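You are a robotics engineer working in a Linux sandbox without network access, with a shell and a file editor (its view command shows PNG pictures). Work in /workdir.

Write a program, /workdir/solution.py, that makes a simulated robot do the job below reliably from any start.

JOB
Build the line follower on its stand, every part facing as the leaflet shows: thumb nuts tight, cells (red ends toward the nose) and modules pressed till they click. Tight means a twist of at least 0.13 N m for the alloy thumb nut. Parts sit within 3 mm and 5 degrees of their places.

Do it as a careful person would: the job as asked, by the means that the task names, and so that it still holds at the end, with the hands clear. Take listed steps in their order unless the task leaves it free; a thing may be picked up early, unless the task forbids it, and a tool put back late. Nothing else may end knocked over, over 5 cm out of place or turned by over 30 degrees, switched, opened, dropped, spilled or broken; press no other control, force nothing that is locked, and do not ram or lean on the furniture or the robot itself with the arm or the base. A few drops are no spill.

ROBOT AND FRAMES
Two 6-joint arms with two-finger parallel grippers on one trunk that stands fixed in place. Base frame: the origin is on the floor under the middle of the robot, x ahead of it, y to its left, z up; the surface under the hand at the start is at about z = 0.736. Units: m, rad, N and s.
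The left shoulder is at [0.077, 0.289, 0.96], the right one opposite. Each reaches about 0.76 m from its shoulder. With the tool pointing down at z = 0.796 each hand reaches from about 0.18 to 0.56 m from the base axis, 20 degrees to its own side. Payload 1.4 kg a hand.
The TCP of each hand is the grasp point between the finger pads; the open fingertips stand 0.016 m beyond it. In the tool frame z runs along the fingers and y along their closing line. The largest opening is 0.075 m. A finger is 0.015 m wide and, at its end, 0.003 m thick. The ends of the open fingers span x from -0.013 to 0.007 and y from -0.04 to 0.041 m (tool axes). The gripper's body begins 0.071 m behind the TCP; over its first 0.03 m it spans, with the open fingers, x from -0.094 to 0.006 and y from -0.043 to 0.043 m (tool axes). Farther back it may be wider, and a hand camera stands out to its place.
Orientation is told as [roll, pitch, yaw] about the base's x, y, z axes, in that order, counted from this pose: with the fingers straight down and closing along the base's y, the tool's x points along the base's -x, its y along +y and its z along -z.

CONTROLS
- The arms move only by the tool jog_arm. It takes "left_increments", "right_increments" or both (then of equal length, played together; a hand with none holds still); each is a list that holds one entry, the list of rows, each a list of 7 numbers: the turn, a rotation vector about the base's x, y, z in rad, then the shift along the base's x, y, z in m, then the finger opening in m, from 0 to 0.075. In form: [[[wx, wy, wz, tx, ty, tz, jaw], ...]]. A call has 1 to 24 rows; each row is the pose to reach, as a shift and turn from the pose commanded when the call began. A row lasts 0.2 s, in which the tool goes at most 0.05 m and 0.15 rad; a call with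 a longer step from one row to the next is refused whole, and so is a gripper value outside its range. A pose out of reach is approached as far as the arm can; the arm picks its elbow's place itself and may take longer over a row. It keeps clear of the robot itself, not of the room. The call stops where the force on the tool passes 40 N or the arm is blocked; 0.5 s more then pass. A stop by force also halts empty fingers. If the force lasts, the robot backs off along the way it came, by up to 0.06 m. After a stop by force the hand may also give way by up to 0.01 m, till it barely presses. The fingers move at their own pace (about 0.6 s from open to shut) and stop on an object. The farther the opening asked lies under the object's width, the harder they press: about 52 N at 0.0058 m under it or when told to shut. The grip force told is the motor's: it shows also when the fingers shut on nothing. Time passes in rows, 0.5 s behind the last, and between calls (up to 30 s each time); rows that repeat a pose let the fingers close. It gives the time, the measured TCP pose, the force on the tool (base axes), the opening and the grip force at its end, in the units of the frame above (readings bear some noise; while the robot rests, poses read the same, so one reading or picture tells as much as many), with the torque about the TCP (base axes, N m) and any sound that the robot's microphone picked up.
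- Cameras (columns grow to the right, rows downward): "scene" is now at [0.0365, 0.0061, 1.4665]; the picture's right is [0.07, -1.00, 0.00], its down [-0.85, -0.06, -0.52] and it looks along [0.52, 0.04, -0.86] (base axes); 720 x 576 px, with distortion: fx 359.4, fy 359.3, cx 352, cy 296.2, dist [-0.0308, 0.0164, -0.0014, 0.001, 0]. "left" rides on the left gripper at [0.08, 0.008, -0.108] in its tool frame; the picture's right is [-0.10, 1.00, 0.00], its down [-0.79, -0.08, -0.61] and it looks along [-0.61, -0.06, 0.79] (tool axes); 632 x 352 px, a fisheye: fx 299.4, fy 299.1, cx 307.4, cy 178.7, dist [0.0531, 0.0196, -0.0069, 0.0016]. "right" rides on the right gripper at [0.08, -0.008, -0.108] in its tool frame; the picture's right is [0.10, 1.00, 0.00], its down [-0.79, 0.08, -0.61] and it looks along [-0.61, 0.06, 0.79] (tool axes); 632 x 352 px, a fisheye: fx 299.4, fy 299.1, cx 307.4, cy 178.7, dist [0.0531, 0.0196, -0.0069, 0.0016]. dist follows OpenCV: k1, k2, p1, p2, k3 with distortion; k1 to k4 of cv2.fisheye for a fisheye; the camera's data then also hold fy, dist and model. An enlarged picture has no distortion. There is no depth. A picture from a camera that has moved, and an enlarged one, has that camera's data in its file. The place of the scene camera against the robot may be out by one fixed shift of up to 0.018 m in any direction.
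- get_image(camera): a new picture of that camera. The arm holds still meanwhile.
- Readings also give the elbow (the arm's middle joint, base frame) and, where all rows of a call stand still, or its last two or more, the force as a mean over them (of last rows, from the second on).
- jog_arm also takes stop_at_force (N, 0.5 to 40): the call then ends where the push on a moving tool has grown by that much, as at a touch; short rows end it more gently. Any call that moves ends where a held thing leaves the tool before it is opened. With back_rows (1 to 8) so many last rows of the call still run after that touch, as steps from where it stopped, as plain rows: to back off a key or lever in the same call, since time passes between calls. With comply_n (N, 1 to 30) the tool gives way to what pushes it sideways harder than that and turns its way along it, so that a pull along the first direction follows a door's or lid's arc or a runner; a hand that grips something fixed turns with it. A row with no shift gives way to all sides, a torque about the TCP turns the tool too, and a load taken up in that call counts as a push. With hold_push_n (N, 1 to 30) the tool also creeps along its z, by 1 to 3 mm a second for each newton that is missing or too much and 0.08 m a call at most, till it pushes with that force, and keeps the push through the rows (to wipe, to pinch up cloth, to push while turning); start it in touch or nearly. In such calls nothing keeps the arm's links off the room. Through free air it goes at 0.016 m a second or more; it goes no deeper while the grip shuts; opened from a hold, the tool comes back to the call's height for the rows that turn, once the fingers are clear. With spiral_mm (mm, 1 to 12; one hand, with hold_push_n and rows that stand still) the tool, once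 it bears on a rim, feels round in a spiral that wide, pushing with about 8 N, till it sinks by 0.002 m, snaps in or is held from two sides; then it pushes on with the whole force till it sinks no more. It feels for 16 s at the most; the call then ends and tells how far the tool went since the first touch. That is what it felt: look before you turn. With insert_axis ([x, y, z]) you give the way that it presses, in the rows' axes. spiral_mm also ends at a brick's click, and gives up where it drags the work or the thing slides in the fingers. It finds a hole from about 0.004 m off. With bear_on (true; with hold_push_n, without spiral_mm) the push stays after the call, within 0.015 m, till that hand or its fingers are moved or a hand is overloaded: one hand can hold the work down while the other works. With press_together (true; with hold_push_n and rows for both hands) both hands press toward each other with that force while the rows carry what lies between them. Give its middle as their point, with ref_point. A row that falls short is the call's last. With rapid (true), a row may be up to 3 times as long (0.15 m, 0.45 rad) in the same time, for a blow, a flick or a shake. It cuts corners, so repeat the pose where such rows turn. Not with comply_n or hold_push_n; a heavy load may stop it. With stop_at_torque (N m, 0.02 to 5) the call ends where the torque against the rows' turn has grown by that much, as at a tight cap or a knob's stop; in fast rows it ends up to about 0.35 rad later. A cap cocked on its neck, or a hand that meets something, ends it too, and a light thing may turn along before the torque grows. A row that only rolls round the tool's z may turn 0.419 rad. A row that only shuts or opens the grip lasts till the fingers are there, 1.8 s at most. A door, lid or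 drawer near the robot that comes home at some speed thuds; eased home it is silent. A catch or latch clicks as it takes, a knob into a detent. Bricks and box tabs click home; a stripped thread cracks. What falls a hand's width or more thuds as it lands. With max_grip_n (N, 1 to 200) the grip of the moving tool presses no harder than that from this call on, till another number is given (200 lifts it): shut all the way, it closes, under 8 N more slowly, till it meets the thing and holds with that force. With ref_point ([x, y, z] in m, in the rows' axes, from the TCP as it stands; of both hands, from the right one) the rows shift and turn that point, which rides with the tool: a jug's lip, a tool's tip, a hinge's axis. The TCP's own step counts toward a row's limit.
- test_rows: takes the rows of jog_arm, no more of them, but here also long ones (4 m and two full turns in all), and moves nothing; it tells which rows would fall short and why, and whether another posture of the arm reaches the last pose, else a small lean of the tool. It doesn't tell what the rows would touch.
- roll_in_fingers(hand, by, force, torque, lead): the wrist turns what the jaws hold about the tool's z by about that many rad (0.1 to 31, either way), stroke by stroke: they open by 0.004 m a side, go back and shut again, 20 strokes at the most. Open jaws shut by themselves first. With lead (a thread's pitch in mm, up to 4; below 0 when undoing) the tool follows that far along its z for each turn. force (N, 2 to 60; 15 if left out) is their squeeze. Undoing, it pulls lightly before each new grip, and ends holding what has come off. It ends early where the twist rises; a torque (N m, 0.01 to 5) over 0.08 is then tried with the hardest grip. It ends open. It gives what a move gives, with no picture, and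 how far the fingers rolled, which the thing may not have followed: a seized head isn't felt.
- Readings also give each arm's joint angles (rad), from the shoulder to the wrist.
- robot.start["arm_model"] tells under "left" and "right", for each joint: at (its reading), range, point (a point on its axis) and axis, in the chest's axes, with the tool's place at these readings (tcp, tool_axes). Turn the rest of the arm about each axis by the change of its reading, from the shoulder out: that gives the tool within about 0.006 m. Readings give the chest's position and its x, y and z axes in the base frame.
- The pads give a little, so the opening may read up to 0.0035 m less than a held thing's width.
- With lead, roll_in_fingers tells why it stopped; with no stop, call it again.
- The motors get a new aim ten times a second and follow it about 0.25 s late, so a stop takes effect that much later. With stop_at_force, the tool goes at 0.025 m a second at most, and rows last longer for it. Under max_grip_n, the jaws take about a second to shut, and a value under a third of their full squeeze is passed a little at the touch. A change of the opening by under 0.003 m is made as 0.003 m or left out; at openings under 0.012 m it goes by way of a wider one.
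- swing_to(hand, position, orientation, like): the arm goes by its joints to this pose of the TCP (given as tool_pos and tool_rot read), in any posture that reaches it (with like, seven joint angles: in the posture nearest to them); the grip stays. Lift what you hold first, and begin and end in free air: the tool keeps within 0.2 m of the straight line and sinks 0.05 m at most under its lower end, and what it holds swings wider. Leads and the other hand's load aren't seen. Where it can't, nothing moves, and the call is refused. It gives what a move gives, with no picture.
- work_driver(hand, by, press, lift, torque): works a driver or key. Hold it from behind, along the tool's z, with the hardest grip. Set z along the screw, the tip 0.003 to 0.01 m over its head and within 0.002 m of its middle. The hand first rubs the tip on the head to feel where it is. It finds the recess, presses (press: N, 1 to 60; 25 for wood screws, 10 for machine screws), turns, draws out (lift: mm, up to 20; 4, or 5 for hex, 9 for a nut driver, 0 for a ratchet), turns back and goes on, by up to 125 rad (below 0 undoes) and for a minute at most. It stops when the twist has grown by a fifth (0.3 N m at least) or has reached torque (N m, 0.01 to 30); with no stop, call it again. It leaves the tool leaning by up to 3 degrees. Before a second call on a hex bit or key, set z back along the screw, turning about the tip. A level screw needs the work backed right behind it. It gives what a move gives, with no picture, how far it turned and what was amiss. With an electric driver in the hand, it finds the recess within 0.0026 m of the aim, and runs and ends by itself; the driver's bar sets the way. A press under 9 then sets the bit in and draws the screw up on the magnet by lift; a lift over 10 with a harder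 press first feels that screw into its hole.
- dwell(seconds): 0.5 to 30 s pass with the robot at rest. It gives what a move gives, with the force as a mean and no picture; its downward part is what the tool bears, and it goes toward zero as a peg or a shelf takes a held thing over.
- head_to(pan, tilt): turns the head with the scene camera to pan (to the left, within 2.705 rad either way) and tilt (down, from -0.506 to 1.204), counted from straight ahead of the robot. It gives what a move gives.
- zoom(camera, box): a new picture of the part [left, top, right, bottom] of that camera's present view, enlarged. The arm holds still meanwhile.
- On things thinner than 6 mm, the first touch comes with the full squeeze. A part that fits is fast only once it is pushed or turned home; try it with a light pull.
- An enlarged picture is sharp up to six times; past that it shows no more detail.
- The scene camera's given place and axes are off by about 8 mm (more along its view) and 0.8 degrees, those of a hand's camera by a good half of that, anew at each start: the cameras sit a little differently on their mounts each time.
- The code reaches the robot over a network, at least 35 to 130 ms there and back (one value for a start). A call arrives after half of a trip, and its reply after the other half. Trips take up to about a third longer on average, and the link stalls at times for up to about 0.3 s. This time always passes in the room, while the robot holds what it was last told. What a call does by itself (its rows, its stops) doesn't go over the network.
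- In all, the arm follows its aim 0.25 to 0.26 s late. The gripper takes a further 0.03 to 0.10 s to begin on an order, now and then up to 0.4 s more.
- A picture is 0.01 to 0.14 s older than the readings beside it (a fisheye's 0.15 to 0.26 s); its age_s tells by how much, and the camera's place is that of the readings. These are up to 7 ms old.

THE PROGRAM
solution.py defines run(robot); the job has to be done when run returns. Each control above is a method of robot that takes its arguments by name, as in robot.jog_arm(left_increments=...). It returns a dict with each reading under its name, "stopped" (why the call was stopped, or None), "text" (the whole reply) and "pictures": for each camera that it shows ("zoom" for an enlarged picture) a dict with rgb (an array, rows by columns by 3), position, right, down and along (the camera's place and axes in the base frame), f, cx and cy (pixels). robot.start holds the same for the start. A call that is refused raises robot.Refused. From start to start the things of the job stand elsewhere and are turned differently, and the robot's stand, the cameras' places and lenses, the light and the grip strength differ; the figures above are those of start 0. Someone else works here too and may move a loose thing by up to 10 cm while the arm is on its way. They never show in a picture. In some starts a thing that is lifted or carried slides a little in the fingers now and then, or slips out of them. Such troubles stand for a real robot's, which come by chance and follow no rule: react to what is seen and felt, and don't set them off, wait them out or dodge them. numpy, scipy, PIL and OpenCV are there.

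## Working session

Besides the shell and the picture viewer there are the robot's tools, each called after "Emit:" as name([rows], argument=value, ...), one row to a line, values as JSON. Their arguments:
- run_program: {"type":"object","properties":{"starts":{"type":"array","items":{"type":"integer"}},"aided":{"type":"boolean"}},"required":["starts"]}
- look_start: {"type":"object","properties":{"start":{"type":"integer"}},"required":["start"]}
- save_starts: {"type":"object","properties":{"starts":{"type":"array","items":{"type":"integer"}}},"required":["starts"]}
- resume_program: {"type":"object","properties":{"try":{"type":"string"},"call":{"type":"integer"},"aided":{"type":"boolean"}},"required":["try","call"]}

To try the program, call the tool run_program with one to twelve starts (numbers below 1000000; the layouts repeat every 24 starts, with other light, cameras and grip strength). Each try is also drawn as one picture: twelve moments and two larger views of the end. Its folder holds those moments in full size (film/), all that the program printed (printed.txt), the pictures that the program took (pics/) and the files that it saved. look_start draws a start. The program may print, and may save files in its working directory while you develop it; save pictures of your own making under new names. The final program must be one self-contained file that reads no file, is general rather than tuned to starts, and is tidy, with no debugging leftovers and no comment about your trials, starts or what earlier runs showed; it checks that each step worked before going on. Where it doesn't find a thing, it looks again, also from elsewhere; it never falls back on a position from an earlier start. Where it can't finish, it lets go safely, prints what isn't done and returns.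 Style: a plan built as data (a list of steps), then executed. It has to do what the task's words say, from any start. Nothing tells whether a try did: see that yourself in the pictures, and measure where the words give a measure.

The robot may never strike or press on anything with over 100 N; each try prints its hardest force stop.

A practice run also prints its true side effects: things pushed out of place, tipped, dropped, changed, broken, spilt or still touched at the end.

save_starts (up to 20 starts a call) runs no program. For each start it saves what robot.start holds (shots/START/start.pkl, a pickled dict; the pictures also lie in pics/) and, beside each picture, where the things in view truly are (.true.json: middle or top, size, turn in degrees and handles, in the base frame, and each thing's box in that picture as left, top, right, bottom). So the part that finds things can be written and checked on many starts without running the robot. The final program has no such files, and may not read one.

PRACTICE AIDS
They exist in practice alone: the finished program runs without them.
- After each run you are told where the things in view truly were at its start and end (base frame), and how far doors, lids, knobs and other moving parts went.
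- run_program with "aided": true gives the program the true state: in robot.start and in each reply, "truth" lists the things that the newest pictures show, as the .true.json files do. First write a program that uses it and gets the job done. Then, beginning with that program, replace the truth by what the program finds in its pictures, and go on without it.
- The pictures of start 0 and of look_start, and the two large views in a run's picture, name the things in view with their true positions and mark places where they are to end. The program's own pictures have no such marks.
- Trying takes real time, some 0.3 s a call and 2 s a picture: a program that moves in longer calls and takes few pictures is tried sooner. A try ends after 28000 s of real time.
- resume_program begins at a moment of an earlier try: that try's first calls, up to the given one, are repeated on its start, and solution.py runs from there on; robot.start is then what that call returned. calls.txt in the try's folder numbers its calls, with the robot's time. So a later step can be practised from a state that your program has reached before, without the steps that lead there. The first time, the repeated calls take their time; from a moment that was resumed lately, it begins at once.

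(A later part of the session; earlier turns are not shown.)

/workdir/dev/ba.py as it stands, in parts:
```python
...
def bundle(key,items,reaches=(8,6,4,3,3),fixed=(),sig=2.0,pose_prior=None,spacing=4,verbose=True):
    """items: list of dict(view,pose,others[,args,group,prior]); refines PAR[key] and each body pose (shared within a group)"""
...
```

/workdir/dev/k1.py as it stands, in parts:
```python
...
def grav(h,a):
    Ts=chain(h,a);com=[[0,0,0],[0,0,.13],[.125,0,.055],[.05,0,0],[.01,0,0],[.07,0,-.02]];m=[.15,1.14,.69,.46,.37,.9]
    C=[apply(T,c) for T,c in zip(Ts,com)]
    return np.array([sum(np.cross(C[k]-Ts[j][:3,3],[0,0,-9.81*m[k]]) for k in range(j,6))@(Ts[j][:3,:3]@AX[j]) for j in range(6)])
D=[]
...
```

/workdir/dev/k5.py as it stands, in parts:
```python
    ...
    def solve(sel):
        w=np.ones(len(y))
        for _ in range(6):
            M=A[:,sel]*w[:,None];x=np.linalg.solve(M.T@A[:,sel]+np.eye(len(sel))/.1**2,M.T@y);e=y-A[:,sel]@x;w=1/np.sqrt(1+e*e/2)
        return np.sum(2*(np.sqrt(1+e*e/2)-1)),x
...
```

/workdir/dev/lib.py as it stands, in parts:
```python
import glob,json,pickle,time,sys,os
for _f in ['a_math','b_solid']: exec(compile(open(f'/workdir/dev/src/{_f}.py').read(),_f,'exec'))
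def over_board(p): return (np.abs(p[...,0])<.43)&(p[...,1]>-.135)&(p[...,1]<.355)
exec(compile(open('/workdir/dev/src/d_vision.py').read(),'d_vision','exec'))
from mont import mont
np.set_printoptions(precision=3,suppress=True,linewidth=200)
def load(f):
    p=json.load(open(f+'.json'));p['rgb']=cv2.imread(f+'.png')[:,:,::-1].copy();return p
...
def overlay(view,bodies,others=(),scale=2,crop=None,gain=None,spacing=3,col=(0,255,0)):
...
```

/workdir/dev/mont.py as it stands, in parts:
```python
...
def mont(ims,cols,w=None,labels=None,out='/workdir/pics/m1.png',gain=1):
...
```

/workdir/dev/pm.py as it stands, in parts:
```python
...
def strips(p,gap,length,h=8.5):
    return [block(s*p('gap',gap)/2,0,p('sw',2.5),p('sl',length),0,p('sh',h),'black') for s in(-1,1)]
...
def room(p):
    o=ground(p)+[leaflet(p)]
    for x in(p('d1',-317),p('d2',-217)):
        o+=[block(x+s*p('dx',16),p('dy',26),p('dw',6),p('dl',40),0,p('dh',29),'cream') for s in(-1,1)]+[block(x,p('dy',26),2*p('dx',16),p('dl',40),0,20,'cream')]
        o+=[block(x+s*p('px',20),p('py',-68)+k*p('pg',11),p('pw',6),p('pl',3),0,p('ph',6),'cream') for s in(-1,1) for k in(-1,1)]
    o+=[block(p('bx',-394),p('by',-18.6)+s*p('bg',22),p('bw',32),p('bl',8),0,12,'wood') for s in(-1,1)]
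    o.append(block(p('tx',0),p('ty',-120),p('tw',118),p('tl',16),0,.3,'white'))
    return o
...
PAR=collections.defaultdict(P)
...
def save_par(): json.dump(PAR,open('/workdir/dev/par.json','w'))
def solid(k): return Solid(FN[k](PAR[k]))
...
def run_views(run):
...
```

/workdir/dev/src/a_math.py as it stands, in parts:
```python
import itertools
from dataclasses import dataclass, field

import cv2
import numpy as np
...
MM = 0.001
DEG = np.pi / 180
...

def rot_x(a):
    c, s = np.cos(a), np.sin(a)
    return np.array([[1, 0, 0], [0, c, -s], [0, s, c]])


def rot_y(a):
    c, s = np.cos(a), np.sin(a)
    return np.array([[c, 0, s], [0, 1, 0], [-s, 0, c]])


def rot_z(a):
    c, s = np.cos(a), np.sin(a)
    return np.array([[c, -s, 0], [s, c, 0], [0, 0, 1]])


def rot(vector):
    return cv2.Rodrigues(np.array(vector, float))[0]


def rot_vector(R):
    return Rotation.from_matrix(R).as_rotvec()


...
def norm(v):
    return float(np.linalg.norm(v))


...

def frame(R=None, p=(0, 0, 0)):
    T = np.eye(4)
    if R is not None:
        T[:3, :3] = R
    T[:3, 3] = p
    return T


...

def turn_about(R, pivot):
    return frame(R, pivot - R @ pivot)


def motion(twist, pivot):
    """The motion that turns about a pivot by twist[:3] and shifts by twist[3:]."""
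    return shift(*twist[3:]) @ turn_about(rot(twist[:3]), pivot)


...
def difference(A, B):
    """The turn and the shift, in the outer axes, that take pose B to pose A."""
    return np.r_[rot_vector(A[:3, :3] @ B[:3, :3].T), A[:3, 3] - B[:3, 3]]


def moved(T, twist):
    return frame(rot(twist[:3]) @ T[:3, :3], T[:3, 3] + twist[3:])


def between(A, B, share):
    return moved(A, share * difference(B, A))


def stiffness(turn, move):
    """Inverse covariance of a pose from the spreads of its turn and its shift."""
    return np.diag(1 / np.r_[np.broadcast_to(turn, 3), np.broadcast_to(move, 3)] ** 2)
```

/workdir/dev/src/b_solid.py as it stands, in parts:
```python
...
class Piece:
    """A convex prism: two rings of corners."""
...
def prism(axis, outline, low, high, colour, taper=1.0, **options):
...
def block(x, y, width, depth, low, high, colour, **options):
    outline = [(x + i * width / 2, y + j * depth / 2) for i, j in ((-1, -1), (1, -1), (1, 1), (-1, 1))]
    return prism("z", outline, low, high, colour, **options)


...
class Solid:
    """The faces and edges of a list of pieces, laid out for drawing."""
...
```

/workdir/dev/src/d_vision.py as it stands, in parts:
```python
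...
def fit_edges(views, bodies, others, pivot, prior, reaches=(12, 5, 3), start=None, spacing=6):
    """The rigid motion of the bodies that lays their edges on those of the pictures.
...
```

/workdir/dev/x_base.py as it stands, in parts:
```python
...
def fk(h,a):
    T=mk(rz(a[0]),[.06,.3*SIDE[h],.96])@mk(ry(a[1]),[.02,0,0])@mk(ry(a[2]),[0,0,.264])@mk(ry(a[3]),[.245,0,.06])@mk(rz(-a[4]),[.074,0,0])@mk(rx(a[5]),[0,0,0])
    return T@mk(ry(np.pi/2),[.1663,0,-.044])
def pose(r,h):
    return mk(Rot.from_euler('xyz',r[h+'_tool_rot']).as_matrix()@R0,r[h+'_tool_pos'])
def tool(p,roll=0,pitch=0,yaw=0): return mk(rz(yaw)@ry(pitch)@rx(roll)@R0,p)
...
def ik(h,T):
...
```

View /workdir/pics/m1.png

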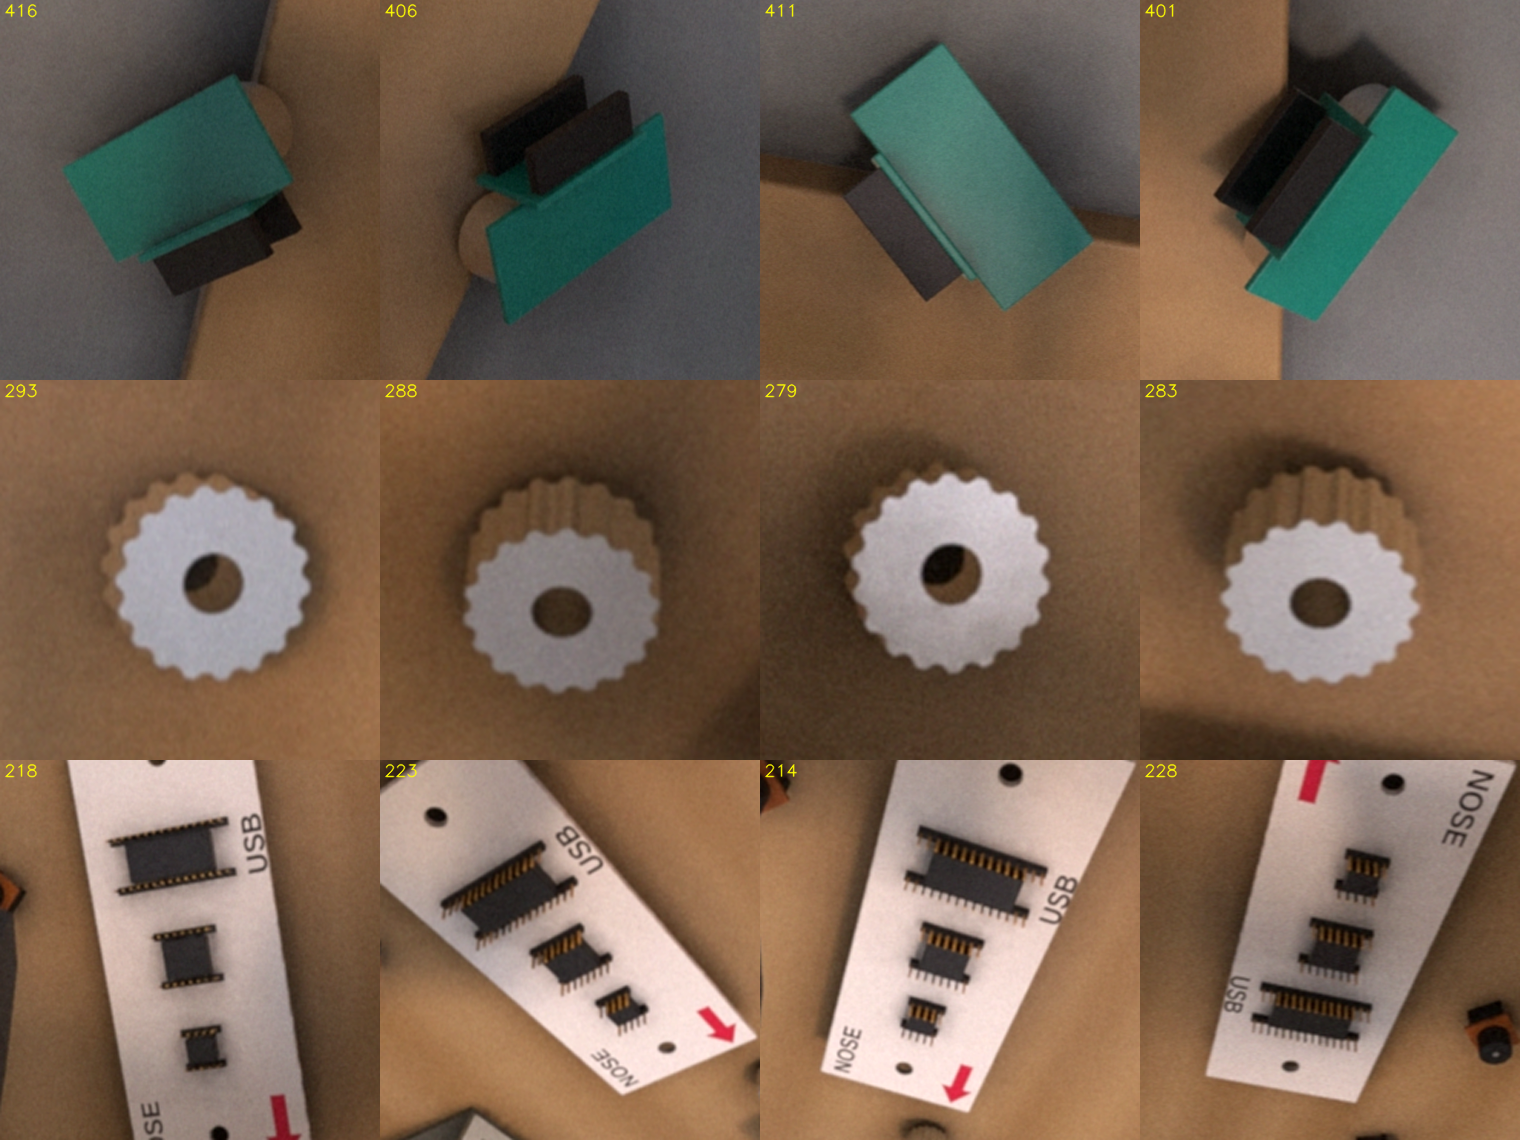

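```bash
cd /workdir/dev; cat > t7.py <<'E'
from ba import *
import x_base as xb
L,B,V=run_views('006_start9');W=pickle.load(open('poses9w.pkl','rb'))
X=np.array([.2583,-.1379,.0055]);vs=[v for v in V if v.name in('401','406','411','416')]
PAR['rng'].update(px=4,bl=27,ph=20.5,cz=20.5,cy=13,cr=8,c0=-8.5)
S=solid('rng');G=[(Solid(room(PAR['kit'])),np.eye(4))];best=[]
for v in vs: v.pose=W[v.name][0]
for yaw in range(0,360,20):
  for a in(-25,0,25):
    for b in(-22,0,22):
        R=rot_z(yaw*DEG)@rot_y(b*DEG)@rot_x(a*DEG)@rot_y(-90*DEG);T=frame(R,X-R@[0,0,.0155])
        if abs(np.degrees(np.arccos(R[2,2]))-112)>6: continue
        f=fit_edges(vs,[(S,T)],G,X,stiffness(10*DEG,3*MM),(40,20),spacing=12);best.append((f.match,f.motion@T))
best.sort(key=lambda x:-x[0]);print([round(b[0],2) for b in best[:8]])
T=best[0][1];T=fit_edges(vs,[(S,T)],G,X,stiffness(10*DEG,3*MM),(20,10,6)).motion@T
items=[dict(view=v,pose=T,others=G,prior=stiffness(3*DEG,2*MM)) for v in vs]
bundle('rng',items,reaches=(14,10,8,6,4,3),sig=1.5,fixed=('t','pt','sh'));save_par()
mont([overlay(it['view'],[(solid('rng'),it['pose'])],G,crop=True) for it in items],4,380)
E
python3 t7.py; cat > an6.py <<'E'
from pm import *
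import x_base as xb
exec('def chain'+open('k1.py').read().split('def chain')[1].split('D=[]')[0])
for run in('006_start9','007_start2','005_start13','005_start8'):
  L=pickle.load(open(f'../runs/{run}/log.pkl','rb'));C={h:xb.pose(L[0][2],h) for h in xb.SIDE};D={h:[] for h in C}
  for n,k,r,_ in L[1:]:
    if n!='jog_arm': continue
    for h in C:
        if h+'_increments' in k:
            rows=np.array(k[h+'_increments'][0]);Ts=[moved(C[h],w[:6]) for w in rows];a0=xb.ik(h,C[h]);C[h]=Ts[-1]
            if r['stopped']: C[h]=xb.pose(r,h);continue
            a=xb.ik(h,C[h]);q=xb.ik(h,xb.pose(r,h))
            if a is not None and q is not None and a0 is not None and len(rows)>3 and np.allclose(rows[-1],rows[-2]): D[h].append((a-a0,a-q,grav(h,q)))
  for h in D:
    if len(D[h])<8: continue
    d,l,t=np.array(D[h]).transpose(1,0,2);print(run,h,len(d))
    for j in range(6):
        m=abs(d[:,j])>.09;s=np.sign(d[m,j]);A=np.c_[s,s*abs(t[m,j]),t[m,j]]
        x=np.linalg.solve(A.T@A+np.diag([1e-6,.02,.02]),A.T@l[m,j]);print('  j',j,m.sum(),(s>0).sum(),x*1000,'sd %.1f'%(np.std(l[m,j]-A@x)*1000),'tau %.1f..%.1f'%(t[:,j].min(),t[:,j].max()))
E
python3 an6.py
```

```text
[np.float64(0.67), np.float64(0.66), np.float64(0.62), np.float64(0.59), np.float64(0.54), np.float64(0.46), np.float64(0.38), np.float64(0.24)]
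rng rms 0.22 px, match 0.53 px=3.87 bl=27.97 ph=20.78 cz=20.06? cy=13.48? cr=8.47? c0=-8.89? bw=15.74 gap=11.01 sw=2.41 sl=24.08
006_start9 left 32
  j 0 4 3 [1.3162 0.     0.    ] sd 3.9 tau 0.0..0.0
  j 1 30 27 [13.6837 -0.1118  0.4497] sd 8.7 tau 5.1..12.5
  j 2 10 3 [ 69.5765 -12.3789   0.0577] sd 25.8 tau 4.9..5.7
  j 3 25 4 [ 11.4864 -25.8519 -14.926 ] sd 9.9 tau -0.3..0.6
  j 4 4 2 [ 12.0528  -0.7011 -11.4975] sd 1.1 tau -0.5..0.5
  j 5 10 5 [13.2175 -5.7088 15.3806] sd 2.6 tau -0.1..0.1
006_start9 right 52
  j 0 14 10 [2.4668 0.     0.    ] sd 1.9 tau 0.0..0.0
  j 1 47 45 [-8.4784  3.5351 -1.1405] sd 6.2 tau 5.0..12.6
  j 2 13 3 [-107.7295   25.283     0.6354] sd 13.7 tau 4.3..5.8
  j 3 45 8 [12.9782 -0.4078  1.8653] sd 8.2 tau -0.8..0.8
  j 4 10 7 [ 8.615  10.1505 -6.0864] sd 1.5 tau -0.5..0.5
  j 5 13 8 [9.6478 2.529  3.0663] sd 1.9 tau -0.1..0.1
007_start2 left 16
  j 0 5 2 [4.4452 0.     0.    ] sd 1.5 tau 0.0..0.0
  j 1 6 5 [5.7849 1.2597 0.1252] sd 4.4 tau 3.3..10.5
  j 2 6 2 [-15.5569   5.611   -1.0646] sd 3.9 tau 5.0..6.6
  j 3 7 3 [ 6.4892 15.6635  4.5297] sd 4.1 tau -0.2..1.6
  j 4 6 1 [ 8.6017 12.5226 -6.4411] sd 2.0 tau -0.2..0.6
  j 5 7 5 [  5.4319   8.0193 -18.0192] sd 5.8 tau -0.2..0.1Traceback (most recent call last):
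  File "/workdir/dev/an6.py", line 5, in <module>
    L=pickle.load(open(f'../runs/{run}/log.pkl','rb'));C={h:xb.pose(L[0][2],h) for h in xb.SIDE};D={h:[] for h in C}
                  ~~~~^^^^^^^^^^^^^^^^^^^^^^^^^^^^^^^
FileNotFoundError: [Errno 2] No such file or directory: '../runs/005_start13/log.pkl'
```

View /workdir/pics/m1.png

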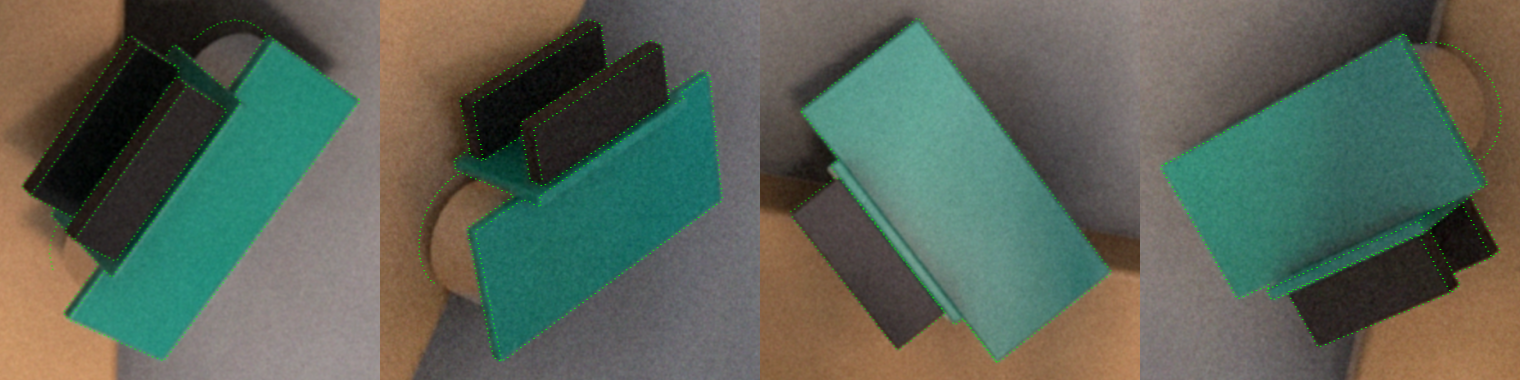

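```bash
cd /workdir/dev; cat > src/c_kit.py <<'E'
# ----------------------------------------------------------------------------
# The kit (mm). The board's frame has its origin under the middle of the chassis,
# x toward the tail, y away from the robot and z up from the board's top.
# ----------------------------------------------------------------------------

BOARD_LOW, BOARD_HIGH = np.array([-428.5, -129.8]) * MM, np.array([430.7, 359.2]) * MM
TABLE = -12 * MM
PLATE = 24
DECK_TOP = 57
SOCKET_BASE = 2.5
SOCKETS = {"line sensor": (11, 18), "range sensor": (11, 24), "buzzer": (11, 13),
           "driver": (15.2, 20), "controller": (15.2, 38)}
SIDES = (-1, 1)


def over_board(points):
    return np.all((points[..., :2] > BOARD_LOW) & (points[..., :2] < BOARD_HIGH), axis=-1)


def socket(kind, x, y, z):
    spacing, length = SOCKETS[kind]
    rows = [block(x + side * spacing / 2, y, 2.54, length, z, z + SOCKET_BASE, "black") for side in SIDES]
    return rows + [block(x, y, spacing - 3.7, 0.7 * length, z, z + 6, "black")]


def stud(x, low, high):
    return [rod("z", x, 0, 2.5, low, high - 0.8, "steel", sides=12),
            rod("z", x, 0, 2.5, high - 0.8, high, "white", sides=12, taper=0.68)]


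def chassis():
    z = PLATE
    pieces = [block(-98, 0, 72, 92, z - 4, z, "grey"), block(16, 0, 156, 72, z - 4, z, "grey"),
              block(114, 0, 40, 119.6, z - 4, z, "grey"), *socket("range sensor", -78.1, 0, z), *stud(114, z, 66)]
    for x in (-48, 72):
        pieces += [rod("z", x, 0, 6.55, z, 54, "brass", sides=6, phase=np.pi / 6), *stud(x, 54, 68)]
    for side in SIDES:
        y = 17.5 * side
        pieces += [*socket("line sensor", -114.1, 29 * side, z),
                   block(-22.6, y, 2.9, 15.8, z, z + 16.9, "red"), block(46.6, y, 2.9, 15.8, z, z + 16.9, "black"),
                   block(12, y, 50, 8, z, z + 1.9, "black"),
                   block(-32.3, y + 0.8, 8, 1.85, z, z + 0.2, "pink"), block(-32.3, y + 0.8, 1.85, 8, z, z + 0.2, "pink"),
                   block(114, 6.35 * side, 33.8, 2.4, z, z + 12.3, "grey"),
                   block(114, 60.9 * side, 33.8, 1.9, z, z + 7.5, "grey")]
        for other in SIDES:
            pieces += [block(x, y + 11.1 * other, 5.8, 2.8, z, z + 11.9, "black") for x in (-12, 36)]
            pieces += [block(114 + 15 * other, 34 * side, 3.9, 43.9, z, z + 14.3, "grey"),
                       block(114 + 11.25 * other, 4.3 * side, 3.3, 6.3, z, z + 30.8, "grey")]
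    return pieces


def leaflet():
    foot = np.array([157.5, 5.3])
    up, back = np.array([0.497, 0.868]) * 283, np.array([0.868, -0.497]) * 2
    return prism("x", [foot, foot + back, foot + back + up, foot + up], -209.2, 211, "white")


def bench():
    """The board with all that is fixed to it."""
    middle, size = (BOARD_LOW + BOARD_HIGH) / 2 / MM, (BOARD_HIGH - BOARD_LOW) / MM
    pieces = [block(*middle, *size, -12, 0, "wood"), block(0, 7, 1260, 785, -40, -12, "table", edges=False),
              leaflet(), block(1, -114, 120, 16, 0, 0.3, "white"),
              block(-72, 0, 76, 80, 0, PLATE - 4, "cream"), block(98, 0, 64, 80, 0, PLATE - 4, "cream")]
    for side in SIDES:
        pieces += [block(x, 39.8 * side, 17.4, 6.4, 0, 27.8, "cream") for x in (-52.9, 84.7)]
        pieces.append(block(-394, -20 + 22 * side, 32, 7.8, 0, 12, "wood"))
        for x in (-317.1, -217.1):
            pieces.append(block(x + 15.7 * side, 24.8, 6.6, 43, 0, 26.7, "cream"))
            pieces += [block(x + 20 * other, -70 + 11.1 * side, 8.8, 2.8, 0, 6.2, "cream") for other in SIDES]
    return pieces + [block(x, 24.8, 31, 43, 0, 20, "cream") for x in (-317.1, -217.1)]


def drive_unit():
    """Its origin is on the axis at the motor's inner end; the wheel lies toward -y."""
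    return [rod("y", 0, 0, 12.3, -4.5, 0, "black"), rod("y", 0, 0, 12.3, -30.4, -4.5, "white"),
            rod("y", 0, 0, 12.3, -50.6, -30.4, "yellow"), rod("y", 0, 0, 2, -57.5, -50.6, "steel", sides=8, edges=False),
            rod("y", 0, 0, 30.05, -61.5, -57.5, "black", sides=36, taper=0.962),
            rod("y", 0, 0, 30.05, -61.5, -65.5, "black", sides=36, taper=0.962),
            rod("y", 0, 0, 25, -65.52, -57.48, "yellow", sides=36)]


def clamp_bar():
    return [block(0, 0, 18, 84, 0, 6, "red"), rod("z", 0, 0, 3.3, -0.02, 6.02, "bore", sides=16)]


def thumb_nut():
    return [rod("z", 0, 0, 8.75, 0, 12, "steel"), rod("z", 0, 0, 2.8, -0.02, 12.02, "bore", sides=16)]


def cell():
    return [rod("x", 0, 0, 9, -24, 32.5, "green"), rod("x", 0, 0, 9, -31.5, -24, "red"),
            rod("x", 0, 0, 3.15, -33, -31.5, "steel", sides=12)]


def deck():
    return [block(0, 0, 148, 58, 0, 3, "white"),
            *[rod("z", 60 * side, 0, 3.2, -0.02, 3.02, "bore", sides=16) for side in SIDES],
            *socket("buzzer", -31, 0, 3), *socket("driver", -2, 0, 3), *socket("controller", 29, 0, 3),
            prism("z", [(-71.2, -20.8), (-62, -26.8), (-62, -14.8)], 3, 3.05, "red"),
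            block(-55.5, -20.8, 13, 4.8, 3, 3.05, "red")]


def module(kind, width, length, colour):
    """A circuit board, 8.5 to 10.1 mm high, on two socket strips."""
    spacing, strip = SOCKETS[kind]
    return [block(0, 0, width, length, 8.5, 10.1, colour),
            *[block(side * spacing / 2, 0, 2.54, strip, 0, 8.5, "black") for side in SIDES]]


def line_sensor():
    return [*module("line sensor", 16, 24, "purple"), block(0, 0, 7, 9, 10.1, 14.1, "black"),
            *[block(0, 8.6 * side, 5, 2, 10.1, 11.3, "white") for side in SIDES]]


def controller():
    return [*module("controller", 18, 45, "blue"), block(0, 3.1, 8.6, 8.6, 10.1, 11.1, "black"),
            block(0, 14.4, 4, 3, 10.1, 12.1, "white"), block(0, -19.5, 8, 8, 10.1, 13.6, "steel")]


def driver():
    return [*module("driver", 20, 28, "red"), block(0, -4, 8, 7, 10.1, 11.2, "black"),
            block(0, 9.1, 16, 7, 10.1, 18, "green")]


def buzzer():
    return [*module("buzzer", 16, 16, "orange"), rod("z", 0, 0, 6, 10.1, 18.1, "black"),
            rod("z", 0, 0, 1, 18.1, 18.2, "white", sides=8)]


def range_sensor():
    return [*module("range sensor", 16, 28, "teal"), block(3.9, 0, 1.6, 45, 10.1, 30.9, "teal"),
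            *[rod("x", 13 * side, 20.5, 8, -8.2, 3.1, "steel") for side in SIDES]]


SOLIDS = {"drive unit": Solid(drive_unit()), "clamp bar": Solid(clamp_bar()), "thumb nut": Solid(thumb_nut()),
          "cell": Solid(cell()), "deck": Solid(deck()), "buzzer": Solid(buzzer()), "driver": Solid(driver()),
          "controller": Solid(controller()), "range sensor": Solid(range_sensor()), "line sensor": Solid(line_sensor())}
BENCH, CHASSIS = Solid(bench()), Solid(chassis())

# Sections of a finger: z, the span of x, and the span of y outward from the pad (tool axes).
FINGER = [(16, -4.5, 3, 0.5, 2.3), (14.7, -6, 6.2, -0.05, 2.75), (-12, -28, 6.2, 0.45, 7.55),
          (-26.3, -40, 6.4, 1.5, 13.35), (-47.7, -62.7, 6.6, 2.8, 22.1), (-53.8, -86, 6.6, 3.75, 24.8),
          (-62.8, -93.6, 6.6, 5, 24.6)]


def gripper(opening):
    """The fingers and the body of a hand; only the front of the fingers has edges to be fitted."""
    def ring(side, z, x0, x1, y0, y1):
        return [(x, side * (y + opening / MM / 2), z) for x, y in ((x0, y0), (x1, y0), (x1, y1), (x0, y1))]
    return Solid([Piece(np.array(ring(side, *a) + ring(side, *b)) * MM, "finger", edges=b[0] > -50)
                  for side in SIDES for a, b in zip(FINGER, FINGER[1:])]
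                 + [block(-45, 0, 96, 96, -100, -58, "finger", edges=False),
                    block(-44, 0, 62, 62, -200, -100, "finger", edges=False)])


E
python3 - <<'E'
s=open('src/a_math.py').read()
a=s.index('def rot_x');b=s.index('def rot(vector)')
s=s[:a]+'''def rot_axis(axis, angle):
    """Turns about one of the coordinate axes; the angle may be an array."""
    i, k = (axis + 1) % 3, (axis + 2) % 3
    R = np.zeros(np.shape(angle) + (3, 3))
    R[..., axis, axis] = 1
    R[..., i, i] = R[..., k, k] = np.cos(angle)
    R[..., k, i], R[..., i, k] = np.sin(angle), -np.sin(angle)
    return R


rot_x, rot_y, rot_z = (partial(rot_axis, axis) for axis in range(3))


'''+s[b:]
a=s.index('def frame');b=s.index('def turn_about')
s=s[:a]+'''def frame(R=np.eye(3), p=(0, 0, 0)):
    T = np.zeros(np.broadcast_shapes(np.shape(R)[:-2], np.shape(p)[:-1]) + (4, 4))
    T[..., :3, :3], T[..., :3, 3], T[..., 3, 3] = R, p, 1
    return T


def shift(x=0.0, y=0.0, z=0.0):
    return frame(p=(x, y, z))


def inverse(T):
    R = np.swapaxes(T[..., :3, :3], -1, -2)
    return frame(R, -(R @ T[..., :3, 3:])[..., 0])


def apply(T, points):
    """Points (n, 3) or one point under a motion, or points under each of several motions."""
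    points = np.asarray(points)
    offset = T[..., :3, 3] if points.ndim == 1 else T[..., None, :3, 3]
    return points @ np.swapaxes(T[..., :3, :3], -1, -2) + offset


'''+s[b:]
s=s.replace("from dataclasses import dataclass, field\n","from dataclasses import dataclass, field\nfrom functools import partial\n")
s=s.replace("""    return np.r_[rot_vector(A[:3, :3] @ B[:3, :3].T), A[:3, 3] - B[:3, 3]]""","""    turn = A[..., :3, :3] @ np.swapaxes(B[..., :3, :3], -1, -2)
    return np.concatenate([rot_vector(turn), A[..., :3, 3] - B[..., :3, 3]], axis=-1)""")
open('src/a_math.py','w').write(s)
E
cat > src/e_arm.py <<'E'
# ----------------------------------------------------------------------------
# An arm: its kinematics, its calibration from pictures and its moves
# ----------------------------------------------------------------------------

TOOL_DOWN = np.diag([-1.0, 1, -1])
LINKS = np.array([[0, 0, 0], [20, 0, 0], [0, 0, 264], [245, 0, 60], [74, 0, 0], [0, 0, 0]]) * MM
JOINT_AXES, JOINT_SIGNS = (2, 1, 1, 1, 2, 0), (1, 1, 1, 1, -1, 1)
WRIST_TO_TOOL = frame(rot_y(np.pi / 2), (0.1663, 0, -0.044))
JOINT_LOW = np.array([-1.6, -1.5, -1.05, -1.5, -1.5, -2.03])
JOINT_HIGH = np.array([1.6, 2.0, 1.4, 1.5, 1.5, 2.03])
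LINK_MASSES = np.array([0.15, 1.14, 0.69, 0.46, 0.37, 0.9])
LINK_MIDDLES = np.array([[0, 0, 0], [0, 0, 130], [125, 0, 55], [50, 0, 0], [10, 0, 0], [70, 0, -20]]) * MM
MOTOR_STIFFNESS = np.array([80.0, 80, 80, 10, 10, 10])
IDLE_FRICTION = np.array([5, 6, 5, 11, 10, 10]) * 1e-3
LOAD_FRICTION = 0.13
AIM_SCATTER = np.array([1.5, 2.5, 4.0, 3.0, 2.2, 1.8]) * 1e-3
GEAR_PLAY = np.array([2.2, 0, 0, 0, 1.5, 1.0]) * 1e-3
OPEN = 0.075


class Trouble(Exception):
    """A step did not go as planned."""


def link_frames(q):
    """The frames of the six links for joint angles (..., 6), from the arm's foot."""
    frames = [np.eye(4)]
    for k in range(6):
        frames.append(frames[-1] @ frame(rot_axis(JOINT_AXES[k], JOINT_SIGNS[k] * q[..., k]), LINKS[k]))
    return np.stack(frames[1:], axis=-3)


def forward(q):
    return link_frames(q)[..., 5, :, :] @ WRIST_TO_TOOL


def backward(T):
    """Joint angles for tool poses (..., 4, 4); the elbow is held straight where a pose is too far."""
    wrist = T @ inverse(WRIST_TO_TOOL)
    x, y, z = np.moveaxis(wrist[..., :3, 3], -1, 0)
    swing = np.arctan2(y, x)
    hand = rot_z(-swing) @ wrist[..., :3, :3]
    lean = -np.arcsin(np.clip(hand[..., 1, 0], -1, 1))
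    pitch = np.arctan2(-hand[..., 2, 0], hand[..., 0, 0])
    rest = rot_z(lean) @ rot_y(-pitch) @ hand
    out, up = np.hypot(x, y) - LINKS[1, 0] - LINKS[4, 0] * np.cos(pitch), z + LINKS[4, 0] * np.sin(pitch)
    upper, fore = LINKS[2, 2], norm(LINKS[3])
    bend = np.arccos(np.clip((out ** 2 + up ** 2 - upper ** 2 - fore ** 2) / (2 * upper * fore), -1, 1))
    shoulder = np.arctan2(out, up) - np.arctan2(fore * np.sin(bend), upper + fore * np.cos(bend))
    elbow = bend - np.arctan2(LINKS[3, 0], LINKS[3, 2])
    return np.stack([swing, shoulder, elbow, pitch - shoulder - elbow, lean,
                     np.arctan2(rest[..., 2, 1], rest[..., 1, 1])], axis=-1)


def joint_lines(q):
    frames = link_frames(q)
    axes = np.stack([JOINT_SIGNS[k] * frames[..., k, :3, JOINT_AXES[k]] for k in range(6)], axis=-2)
    return frames, axes, frames[..., :3, 3]


def jacobian(q, point):
    """The twist about a point of the hand (rows) for a turn of each joint (columns)."""
    _, axes, origins = joint_lines(q)
    return np.swapaxes(np.concatenate([axes, np.cross(axes, point[..., None, :] - origins)], axis=-1), -1, -2)


def gravity_torques(q):
    frames, axes, origins = joint_lines(q)
    middles = (frames[..., :3, :3] @ LINK_MIDDLES[:, :, None])[..., 0] + origins
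    carried = np.cumsum(LINK_MASSES[::-1])[::-1, None]
    moments = np.flip(np.cumsum(np.flip(middles * LINK_MASSES[:, None], -2), axis=-2), -2) - carried * origins
    return np.sum(np.cross(moments, [0, 0, -9.81]) * axes, axis=-1)


def read_pose(reply, hand):
    turn = Rotation.from_euler("xyz", reply[hand + "_tool_rot"]).as_matrix()
    return frame(turn @ TOOL_DOWN, reply[hand + "_tool_pos"])


def camera_pose(picture):
    left, _, right = np.linalg.svd(np.c_[picture["right"], picture["down"], picture["along"]])
    return frame(left @ right, picture["position"])


class Calibration:
    """Where a hand truly is, in the board's frame, at given motor readings.

    The unknowns are the pose of the arm's foot, offsets of the joints, their give under
    gravity and the seat of the tool. What the newest picture adds is trusted near where it was taken.
    """

    SPREAD = np.r_[0.01, 0.01, 0.03, 0.02, 0.02, 0.02, 0.02, 0.05, 0.07, 0.1, 0.04, 0.05,
                   1e-4, 0.002, 0.004, 0.015, 0.015, 0.01, 0.01, 0.01, 0.01, 0.0015, 0.0015, 0.0015]
    UNEXPLAINED = np.r_[0.002, 0.002, 0.002, 0.0008, 0.0008, 0.0006]

    def __init__(self, foot):
        self.first_foot = foot
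        self.sightings = []
        self.covariance = np.diag(self.SPREAD ** 2)
        self.latest = (np.zeros(6), np.zeros(6))
        self.adopt(np.zeros(24))

    def adopt(self, values):
        self.values = values
        self.foot = moved(self.first_foot, values[:6])
        self.seat = moved(np.eye(4), values[18:])

    def slack(self, q):
        return self.values[6:12] + self.values[12:18] * gravity_torques(q)

    def modelled(self, q):
        return self.foot @ forward(q + self.slack(q)) @ self.seat

    def local(self, q):
        where, residual = self.latest
        return residual * np.exp(-np.sum((q - where) ** 2) / 0.4 ** 2)

    def pose(self, q):
        return moved(self.modelled(q), self.local(q))

    def rough_joints(self, T):
        true = backward(inverse(self.foot) @ T @ inverse(self.seat))
        return true - self.slack(true - self.values[6:12])

    def joints(self, T):
        return self.rough_joints(moved(T, -self.local(self.rough_joints(T))))

    def jacobian(self, q, point):
        J = jacobian(q + self.slack(q), apply(inverse(self.foot), point))
        return np.kron(np.eye(2), self.foot[:3, :3]) @ J

    def slopes(self, q):
        """The twist of the tool for a change of each unknown."""
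        T = self.modelled(q)
        J = self.jacobian(q, T[:3, 3])
        return np.c_[carry_twist(self.foot[:3, 3], T[:3, 3]), J, J * gravity_torques(q), np.kron(np.eye(2), T[:3, :3])]

    def doubt(self, q):
        """The covariance of the tool's pose."""
        slopes = self.slopes(q)
        return slopes @ self.covariance @ slopes.T + np.diag(self.UNEXPLAINED ** 2)

    def learn(self, q, pose, covariance):
        self.sightings = [s for s in self.sightings if norm(s[0] - q) > 0.08][-39:]
        self.sightings.append((q, pose, np.linalg.inv(covariance + np.diag(self.UNEXPLAINED ** 2))))
        for _ in range(3 if len(self.sightings) < 4 else 1):
            normal, pull = np.diag(self.SPREAD ** -2), -self.values / self.SPREAD ** 2
            for where, seen, weight in self.sightings:
                slopes, miss = self.slopes(where), difference(seen, self.modelled(where))
                weight = weight / max(1.0, miss @ weight @ miss / 25) ** (len(self.sightings) > 5)
                normal += slopes.T @ weight @ slopes
                pull += slopes.T @ weight @ miss
            self.covariance = np.linalg.inv(normal)
            self.adopt(self.values + self.covariance @ pull)
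        self.latest = (q, difference(pose, self.modelled(q)))


class Arm:
    """Moves are planned in joint angles; each joint's aim leads it by its friction."""

    def __init__(self, robot, hand, board):
        self.robot, self.hand = robot, hand
        self.side = 1 if hand == "left" else -1
        self.stand = shift(0.06, 0.3 * self.side, 0.96)
        self.calibration = Calibration(inverse(board) @ self.stand)
        self.lens = robot.start["pictures"][hand]
        self.mount = inverse(read_pose(robot.start, hand)) @ camera_pose(self.lens)
        self.trim = np.zeros((2, 6))
        self.play = np.zeros(6)
        self.jaw = OPEN
        self.held = None
        self.q = None
        self.take(robot.start)
        self.aim = self.q.copy()

    def take(self, reply):
        """Take in the readings of a reply."""
        q = backward(inverse(self.stand) @ read_pose(reply, self.hand))
        if self.q is not None:
            travel = q - self.q
            self.play = np.clip(self.play - np.where(np.abs(travel) > 1e-3, travel, 0), -GEAR_PLAY, GEAR_PLAY)
        self.q, self.reply = q, reply
        self.gap = reply[self.hand + "_finger_gap"]
        self.force = self.calibration.foot[:3, :3] @ reply[self.hand + "_ft_force"]

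    @property
    def pose(self):
        return self.calibration.pose(self.q + self.play)

    def joints(self, T):
        return self.calibration.joints(T)

    def friction(self, q, direction, load=0.0):
        """How far the aim of each joint has to lead for it to move this way."""
        torque = np.abs(gravity_torques(q) + load)
        lead = IDLE_FRICTION + LOAD_FRICTION * torque / MOTOR_STIFFNESS
        return direction * (lead + np.where(direction > 0, self.trim[0], self.trim[1]))

    def send(self, aims, jaws=None, **options):
        """Play joint aims, one a row, with more rows put in where a step is too long."""
        jaws = [self.jaw] * len(aims) if jaws is None else jaws
        limit = np.array([0.14, 0.046]) * (3 if options.get("rapid") else 1)
        rows, last = [], self.aim
        for aim, jaw in zip(aims, jaws):
            count = 1
            while True:
                steps = np.linspace(last, aim, count + 1)
                poses = forward(steps)
                if np.all(np.linalg.norm(difference(poses[1:], poses[:-1]).reshape(-1, 2, 3), axis=2) < limit):
                    break
                count += 1
            rows += [(step, jaw) for step in steps[1:]]
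            last = aim
        for first in range(0, len(rows), 24):
            batch = rows[first:first + 24]
            start = forward(self.aim)
            increments = [[*difference(forward(aim), start).tolist(), float(jaw)] for aim, jaw in batch]
            reply = self.robot.jog_arm(**{self.hand + "_increments": [increments]}, **options)
            self.take(reply)
            self.aim, self.jaw = batch[-1]
            if reply["stopped"]:
                self.aim = self.q.copy()
                break
        return reply

    def follow(self, path, rest=0, **options):
        """Lead the joints through a path of joint angles, one a row, and learn their friction."""
        path = np.array(path)
        start = self.q
        directions = np.clip(np.diff(np.vstack([start, path]), axis=0) / 1e-3, -1, 1)
        aims = list(path + self.friction(path, directions))
        reply = self.send(aims + aims[-1:] * rest, **options)
        if not reply["stopped"]:
            steady = (np.abs(directions[-2:].mean(0)) == 1) & (np.abs(path[-1] - start) > 0.015)
            short = np.clip((path[-1] - self.q) * directions[-1], -0.01, 0.01) * steady
            self.trim[0] += 0.3 * short * (directions[-1] > 0)
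            self.trim[1] += 0.3 * short * (directions[-1] < 0)
        return reply

    def line(self, T, step=0.02):
        """Joint angles along the straight way to a pose."""
        start = self.pose
        twist = difference(T, start)
        count = int(max(norm(twist[3:]) / step, norm(twist[:3]) / 0.12)) + 1
        return [self.joints(between(start, T, (k + 1) / count)) for k in range(count)]

    def nudge(self, miss, point, tolerance):
        """Make up a small twist about a point with those joints that do it most surely."""
        J = self.calibration.jacobian(self.q, point) / tolerance[:, None]
        best = (np.inf, np.zeros(6))
        for chosen in itertools.product((0, 1), repeat=6):
            used = J * chosen
            turn = np.linalg.solve(used.T @ used + np.eye(6) / 0.05 ** 2, used.T @ (miss / tolerance))
            cost = np.sum((used @ turn - miss / tolerance) ** 2) + 0.25 * np.sum((used * AIM_SCATTER) ** 2)
            best = min(best, (cost, turn), key=lambda item: item[0])
        direction = np.sign(best[1])
        play = direction * GEAR_PLAY + self.play * np.abs(direction)
        return self.send([self.q + best[1] + play + self.friction(self.q, direction) - 0.5 * direction * AIM_SCATTER])

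    def grip(self, opening, **options):
        """Move the fingers and let the joints rest."""
        return self.send([self.q] * 2, [opening] * 2, **options)


E
python3 - <<'E'
s=open('src/a_math.py').read()
s=s.replace("def stiffness(","""def carry_twist(old, new):
    \"\"\"The matrix that restates a twist about one pivot as a twist about another.\"\"\"
    M = np.eye(6)
    M[3:, :3] = np.cross(np.eye(3), new - old).T
    return M


def stiffness(""")
open('src/a_math.py','w').write(s)
s=open('lib.py').read()
a=s.index("for _f in");b=s.index("from mont")
s=s[:a]+"for _f in sorted(glob.glob('/workdir/dev/src/*.py')): exec(compile(open(_f).read(),_f,'exec'))\n"+s[b:]
open('lib.py','w').write(s)
E
python3 - <<'E'
from lib import *
import x_base as xb
rng=np.random.default_rng(0);q=rng.uniform(-1,1,(5,6))
print(abs(backward(forward(q))-q).max(),abs(shift(.06,.3,.96)@forward(q[0])-xb.fk('left',q[0])).max())
exec('def chain'+open('k1.py').read().split('def chain')[1].split('D=[]')[0]);print(gravity_torques(q)[1]-grav('left',q[1]))
B,D=pickle.load(open('cal9.pkl','rb'))
for h,y,m in(('left',.3,[-3.7,4.7,-6.4]),('right',-.3,[-5.3,-4.8,4.6])):
    C=Calibration(inverse(B)@shift(.06,y,.96));out=[];t=time.time()
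    for d in D:
        if d[0]!=h: continue
        T=d[4]@inverse(shift(*np.array(m)*MM)@d[3]);q=d[1]+(-GEAR_PLAY*d[7]);e=difference(T,C.pose(q));sd=np.sqrt(np.diag(C.doubt(q)))
        out.append('%.1f/%.1f(%.1f)'%(norm(e[:3])/DEG,norm(e[3:])*1000,norm(sd[3:])*1000));C.learn(q,T,d[6])
    print(h,' '.join(out),time.time()-t,abs(C.joints(C.pose(q))-q).max())
E
```

```text
3.141592653589794 5.551115123125783e-17
[ 0. -0. -0.  0.  0. -0.]
left 6.3/15.2(60.2) 1.4/8.8(4.2) 1.2/7.8(4.1) 0.9/6.0(2.8) 0.5/4.8(2.3) 0.9/5.8(2.1) 0.1/3.5(1.8) 0.1/0.6(1.5) 0.4/3.8(2.0) 0.1/5.6(1.7) 0.4/3.9(1.9) 0.7/10.3(2.5) 0.3/4.4(1.9) 0.5/3.9(2.0) 0.1/1.8(1.6) 0.1/0.7(1.4) 0.1/2.3(1.4) 0.1/0.6(1.5) 0.2/0.9(1.4) 1.2/2.8(1.5) 0.1/1.4(1.5) 0.3/3.3(1.5) 0.3/0.6(1.5) 0.1/1.5(1.4) 0.5/7.4(1.5) 0.2519841194152832 0.019284964873623522
right 5.0/5.0(60.0) 0.5/5.4(4.6) 0.2/3.2(2.8) 0.1/2.4(3.3) 0.4/2.4(2.4) 0.1/1.2(1.9) 0.3/2.4(1.9) 0.1/0.4(1.7) 0.3/1.6(1.8) 0.2/1.6(1.5) 0.2/4.1(2.0) 0.2/0.9(1.6) 0.4/2.2(1.6) 0.5/1.8(1.6) 0.4/0.4(1.7) 0.2/1.0(1.5) 0.2/0.6(1.4) 0.2/3.3(1.4) 0.3/3.2(1.5) 0.3/1.3(1.6) 0.1/2.3(1.5) 0.1/2.0(1.4) 0.2/1.1(1.4) 0.2/0.6(1.3) 0.1/1.2(1.4) 0.2/3.9(1.5) 0.2/2.2(1.5) 0.2/1.2(1.5) 0.1/1.9(1.4) 0.0/3.4(1.5) 0.1/1.0(1.4) 0.1/1.7(1.4) 0.3/2.0(1.4) 0.1/0.8(1.4) 0.2/1.6(1.4) 0.1/1.1(1.5) 0.1/1.7(1.4) 0.1/0.9(1.3) 0.1/0.8(1.3) 0.2/1.4(1.3) 0.1/0.9(1.3) 0.1/0.4(1.3) 0.1/3.4(1.3) 0.3/1.3(1.4) 0.2/1.0(1.4) 0.2/1.8(1.4) 0.1/0.9(1.3) 0.2/0.6(1.3) 0.8182430267333984 0.00010549989269914573
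```

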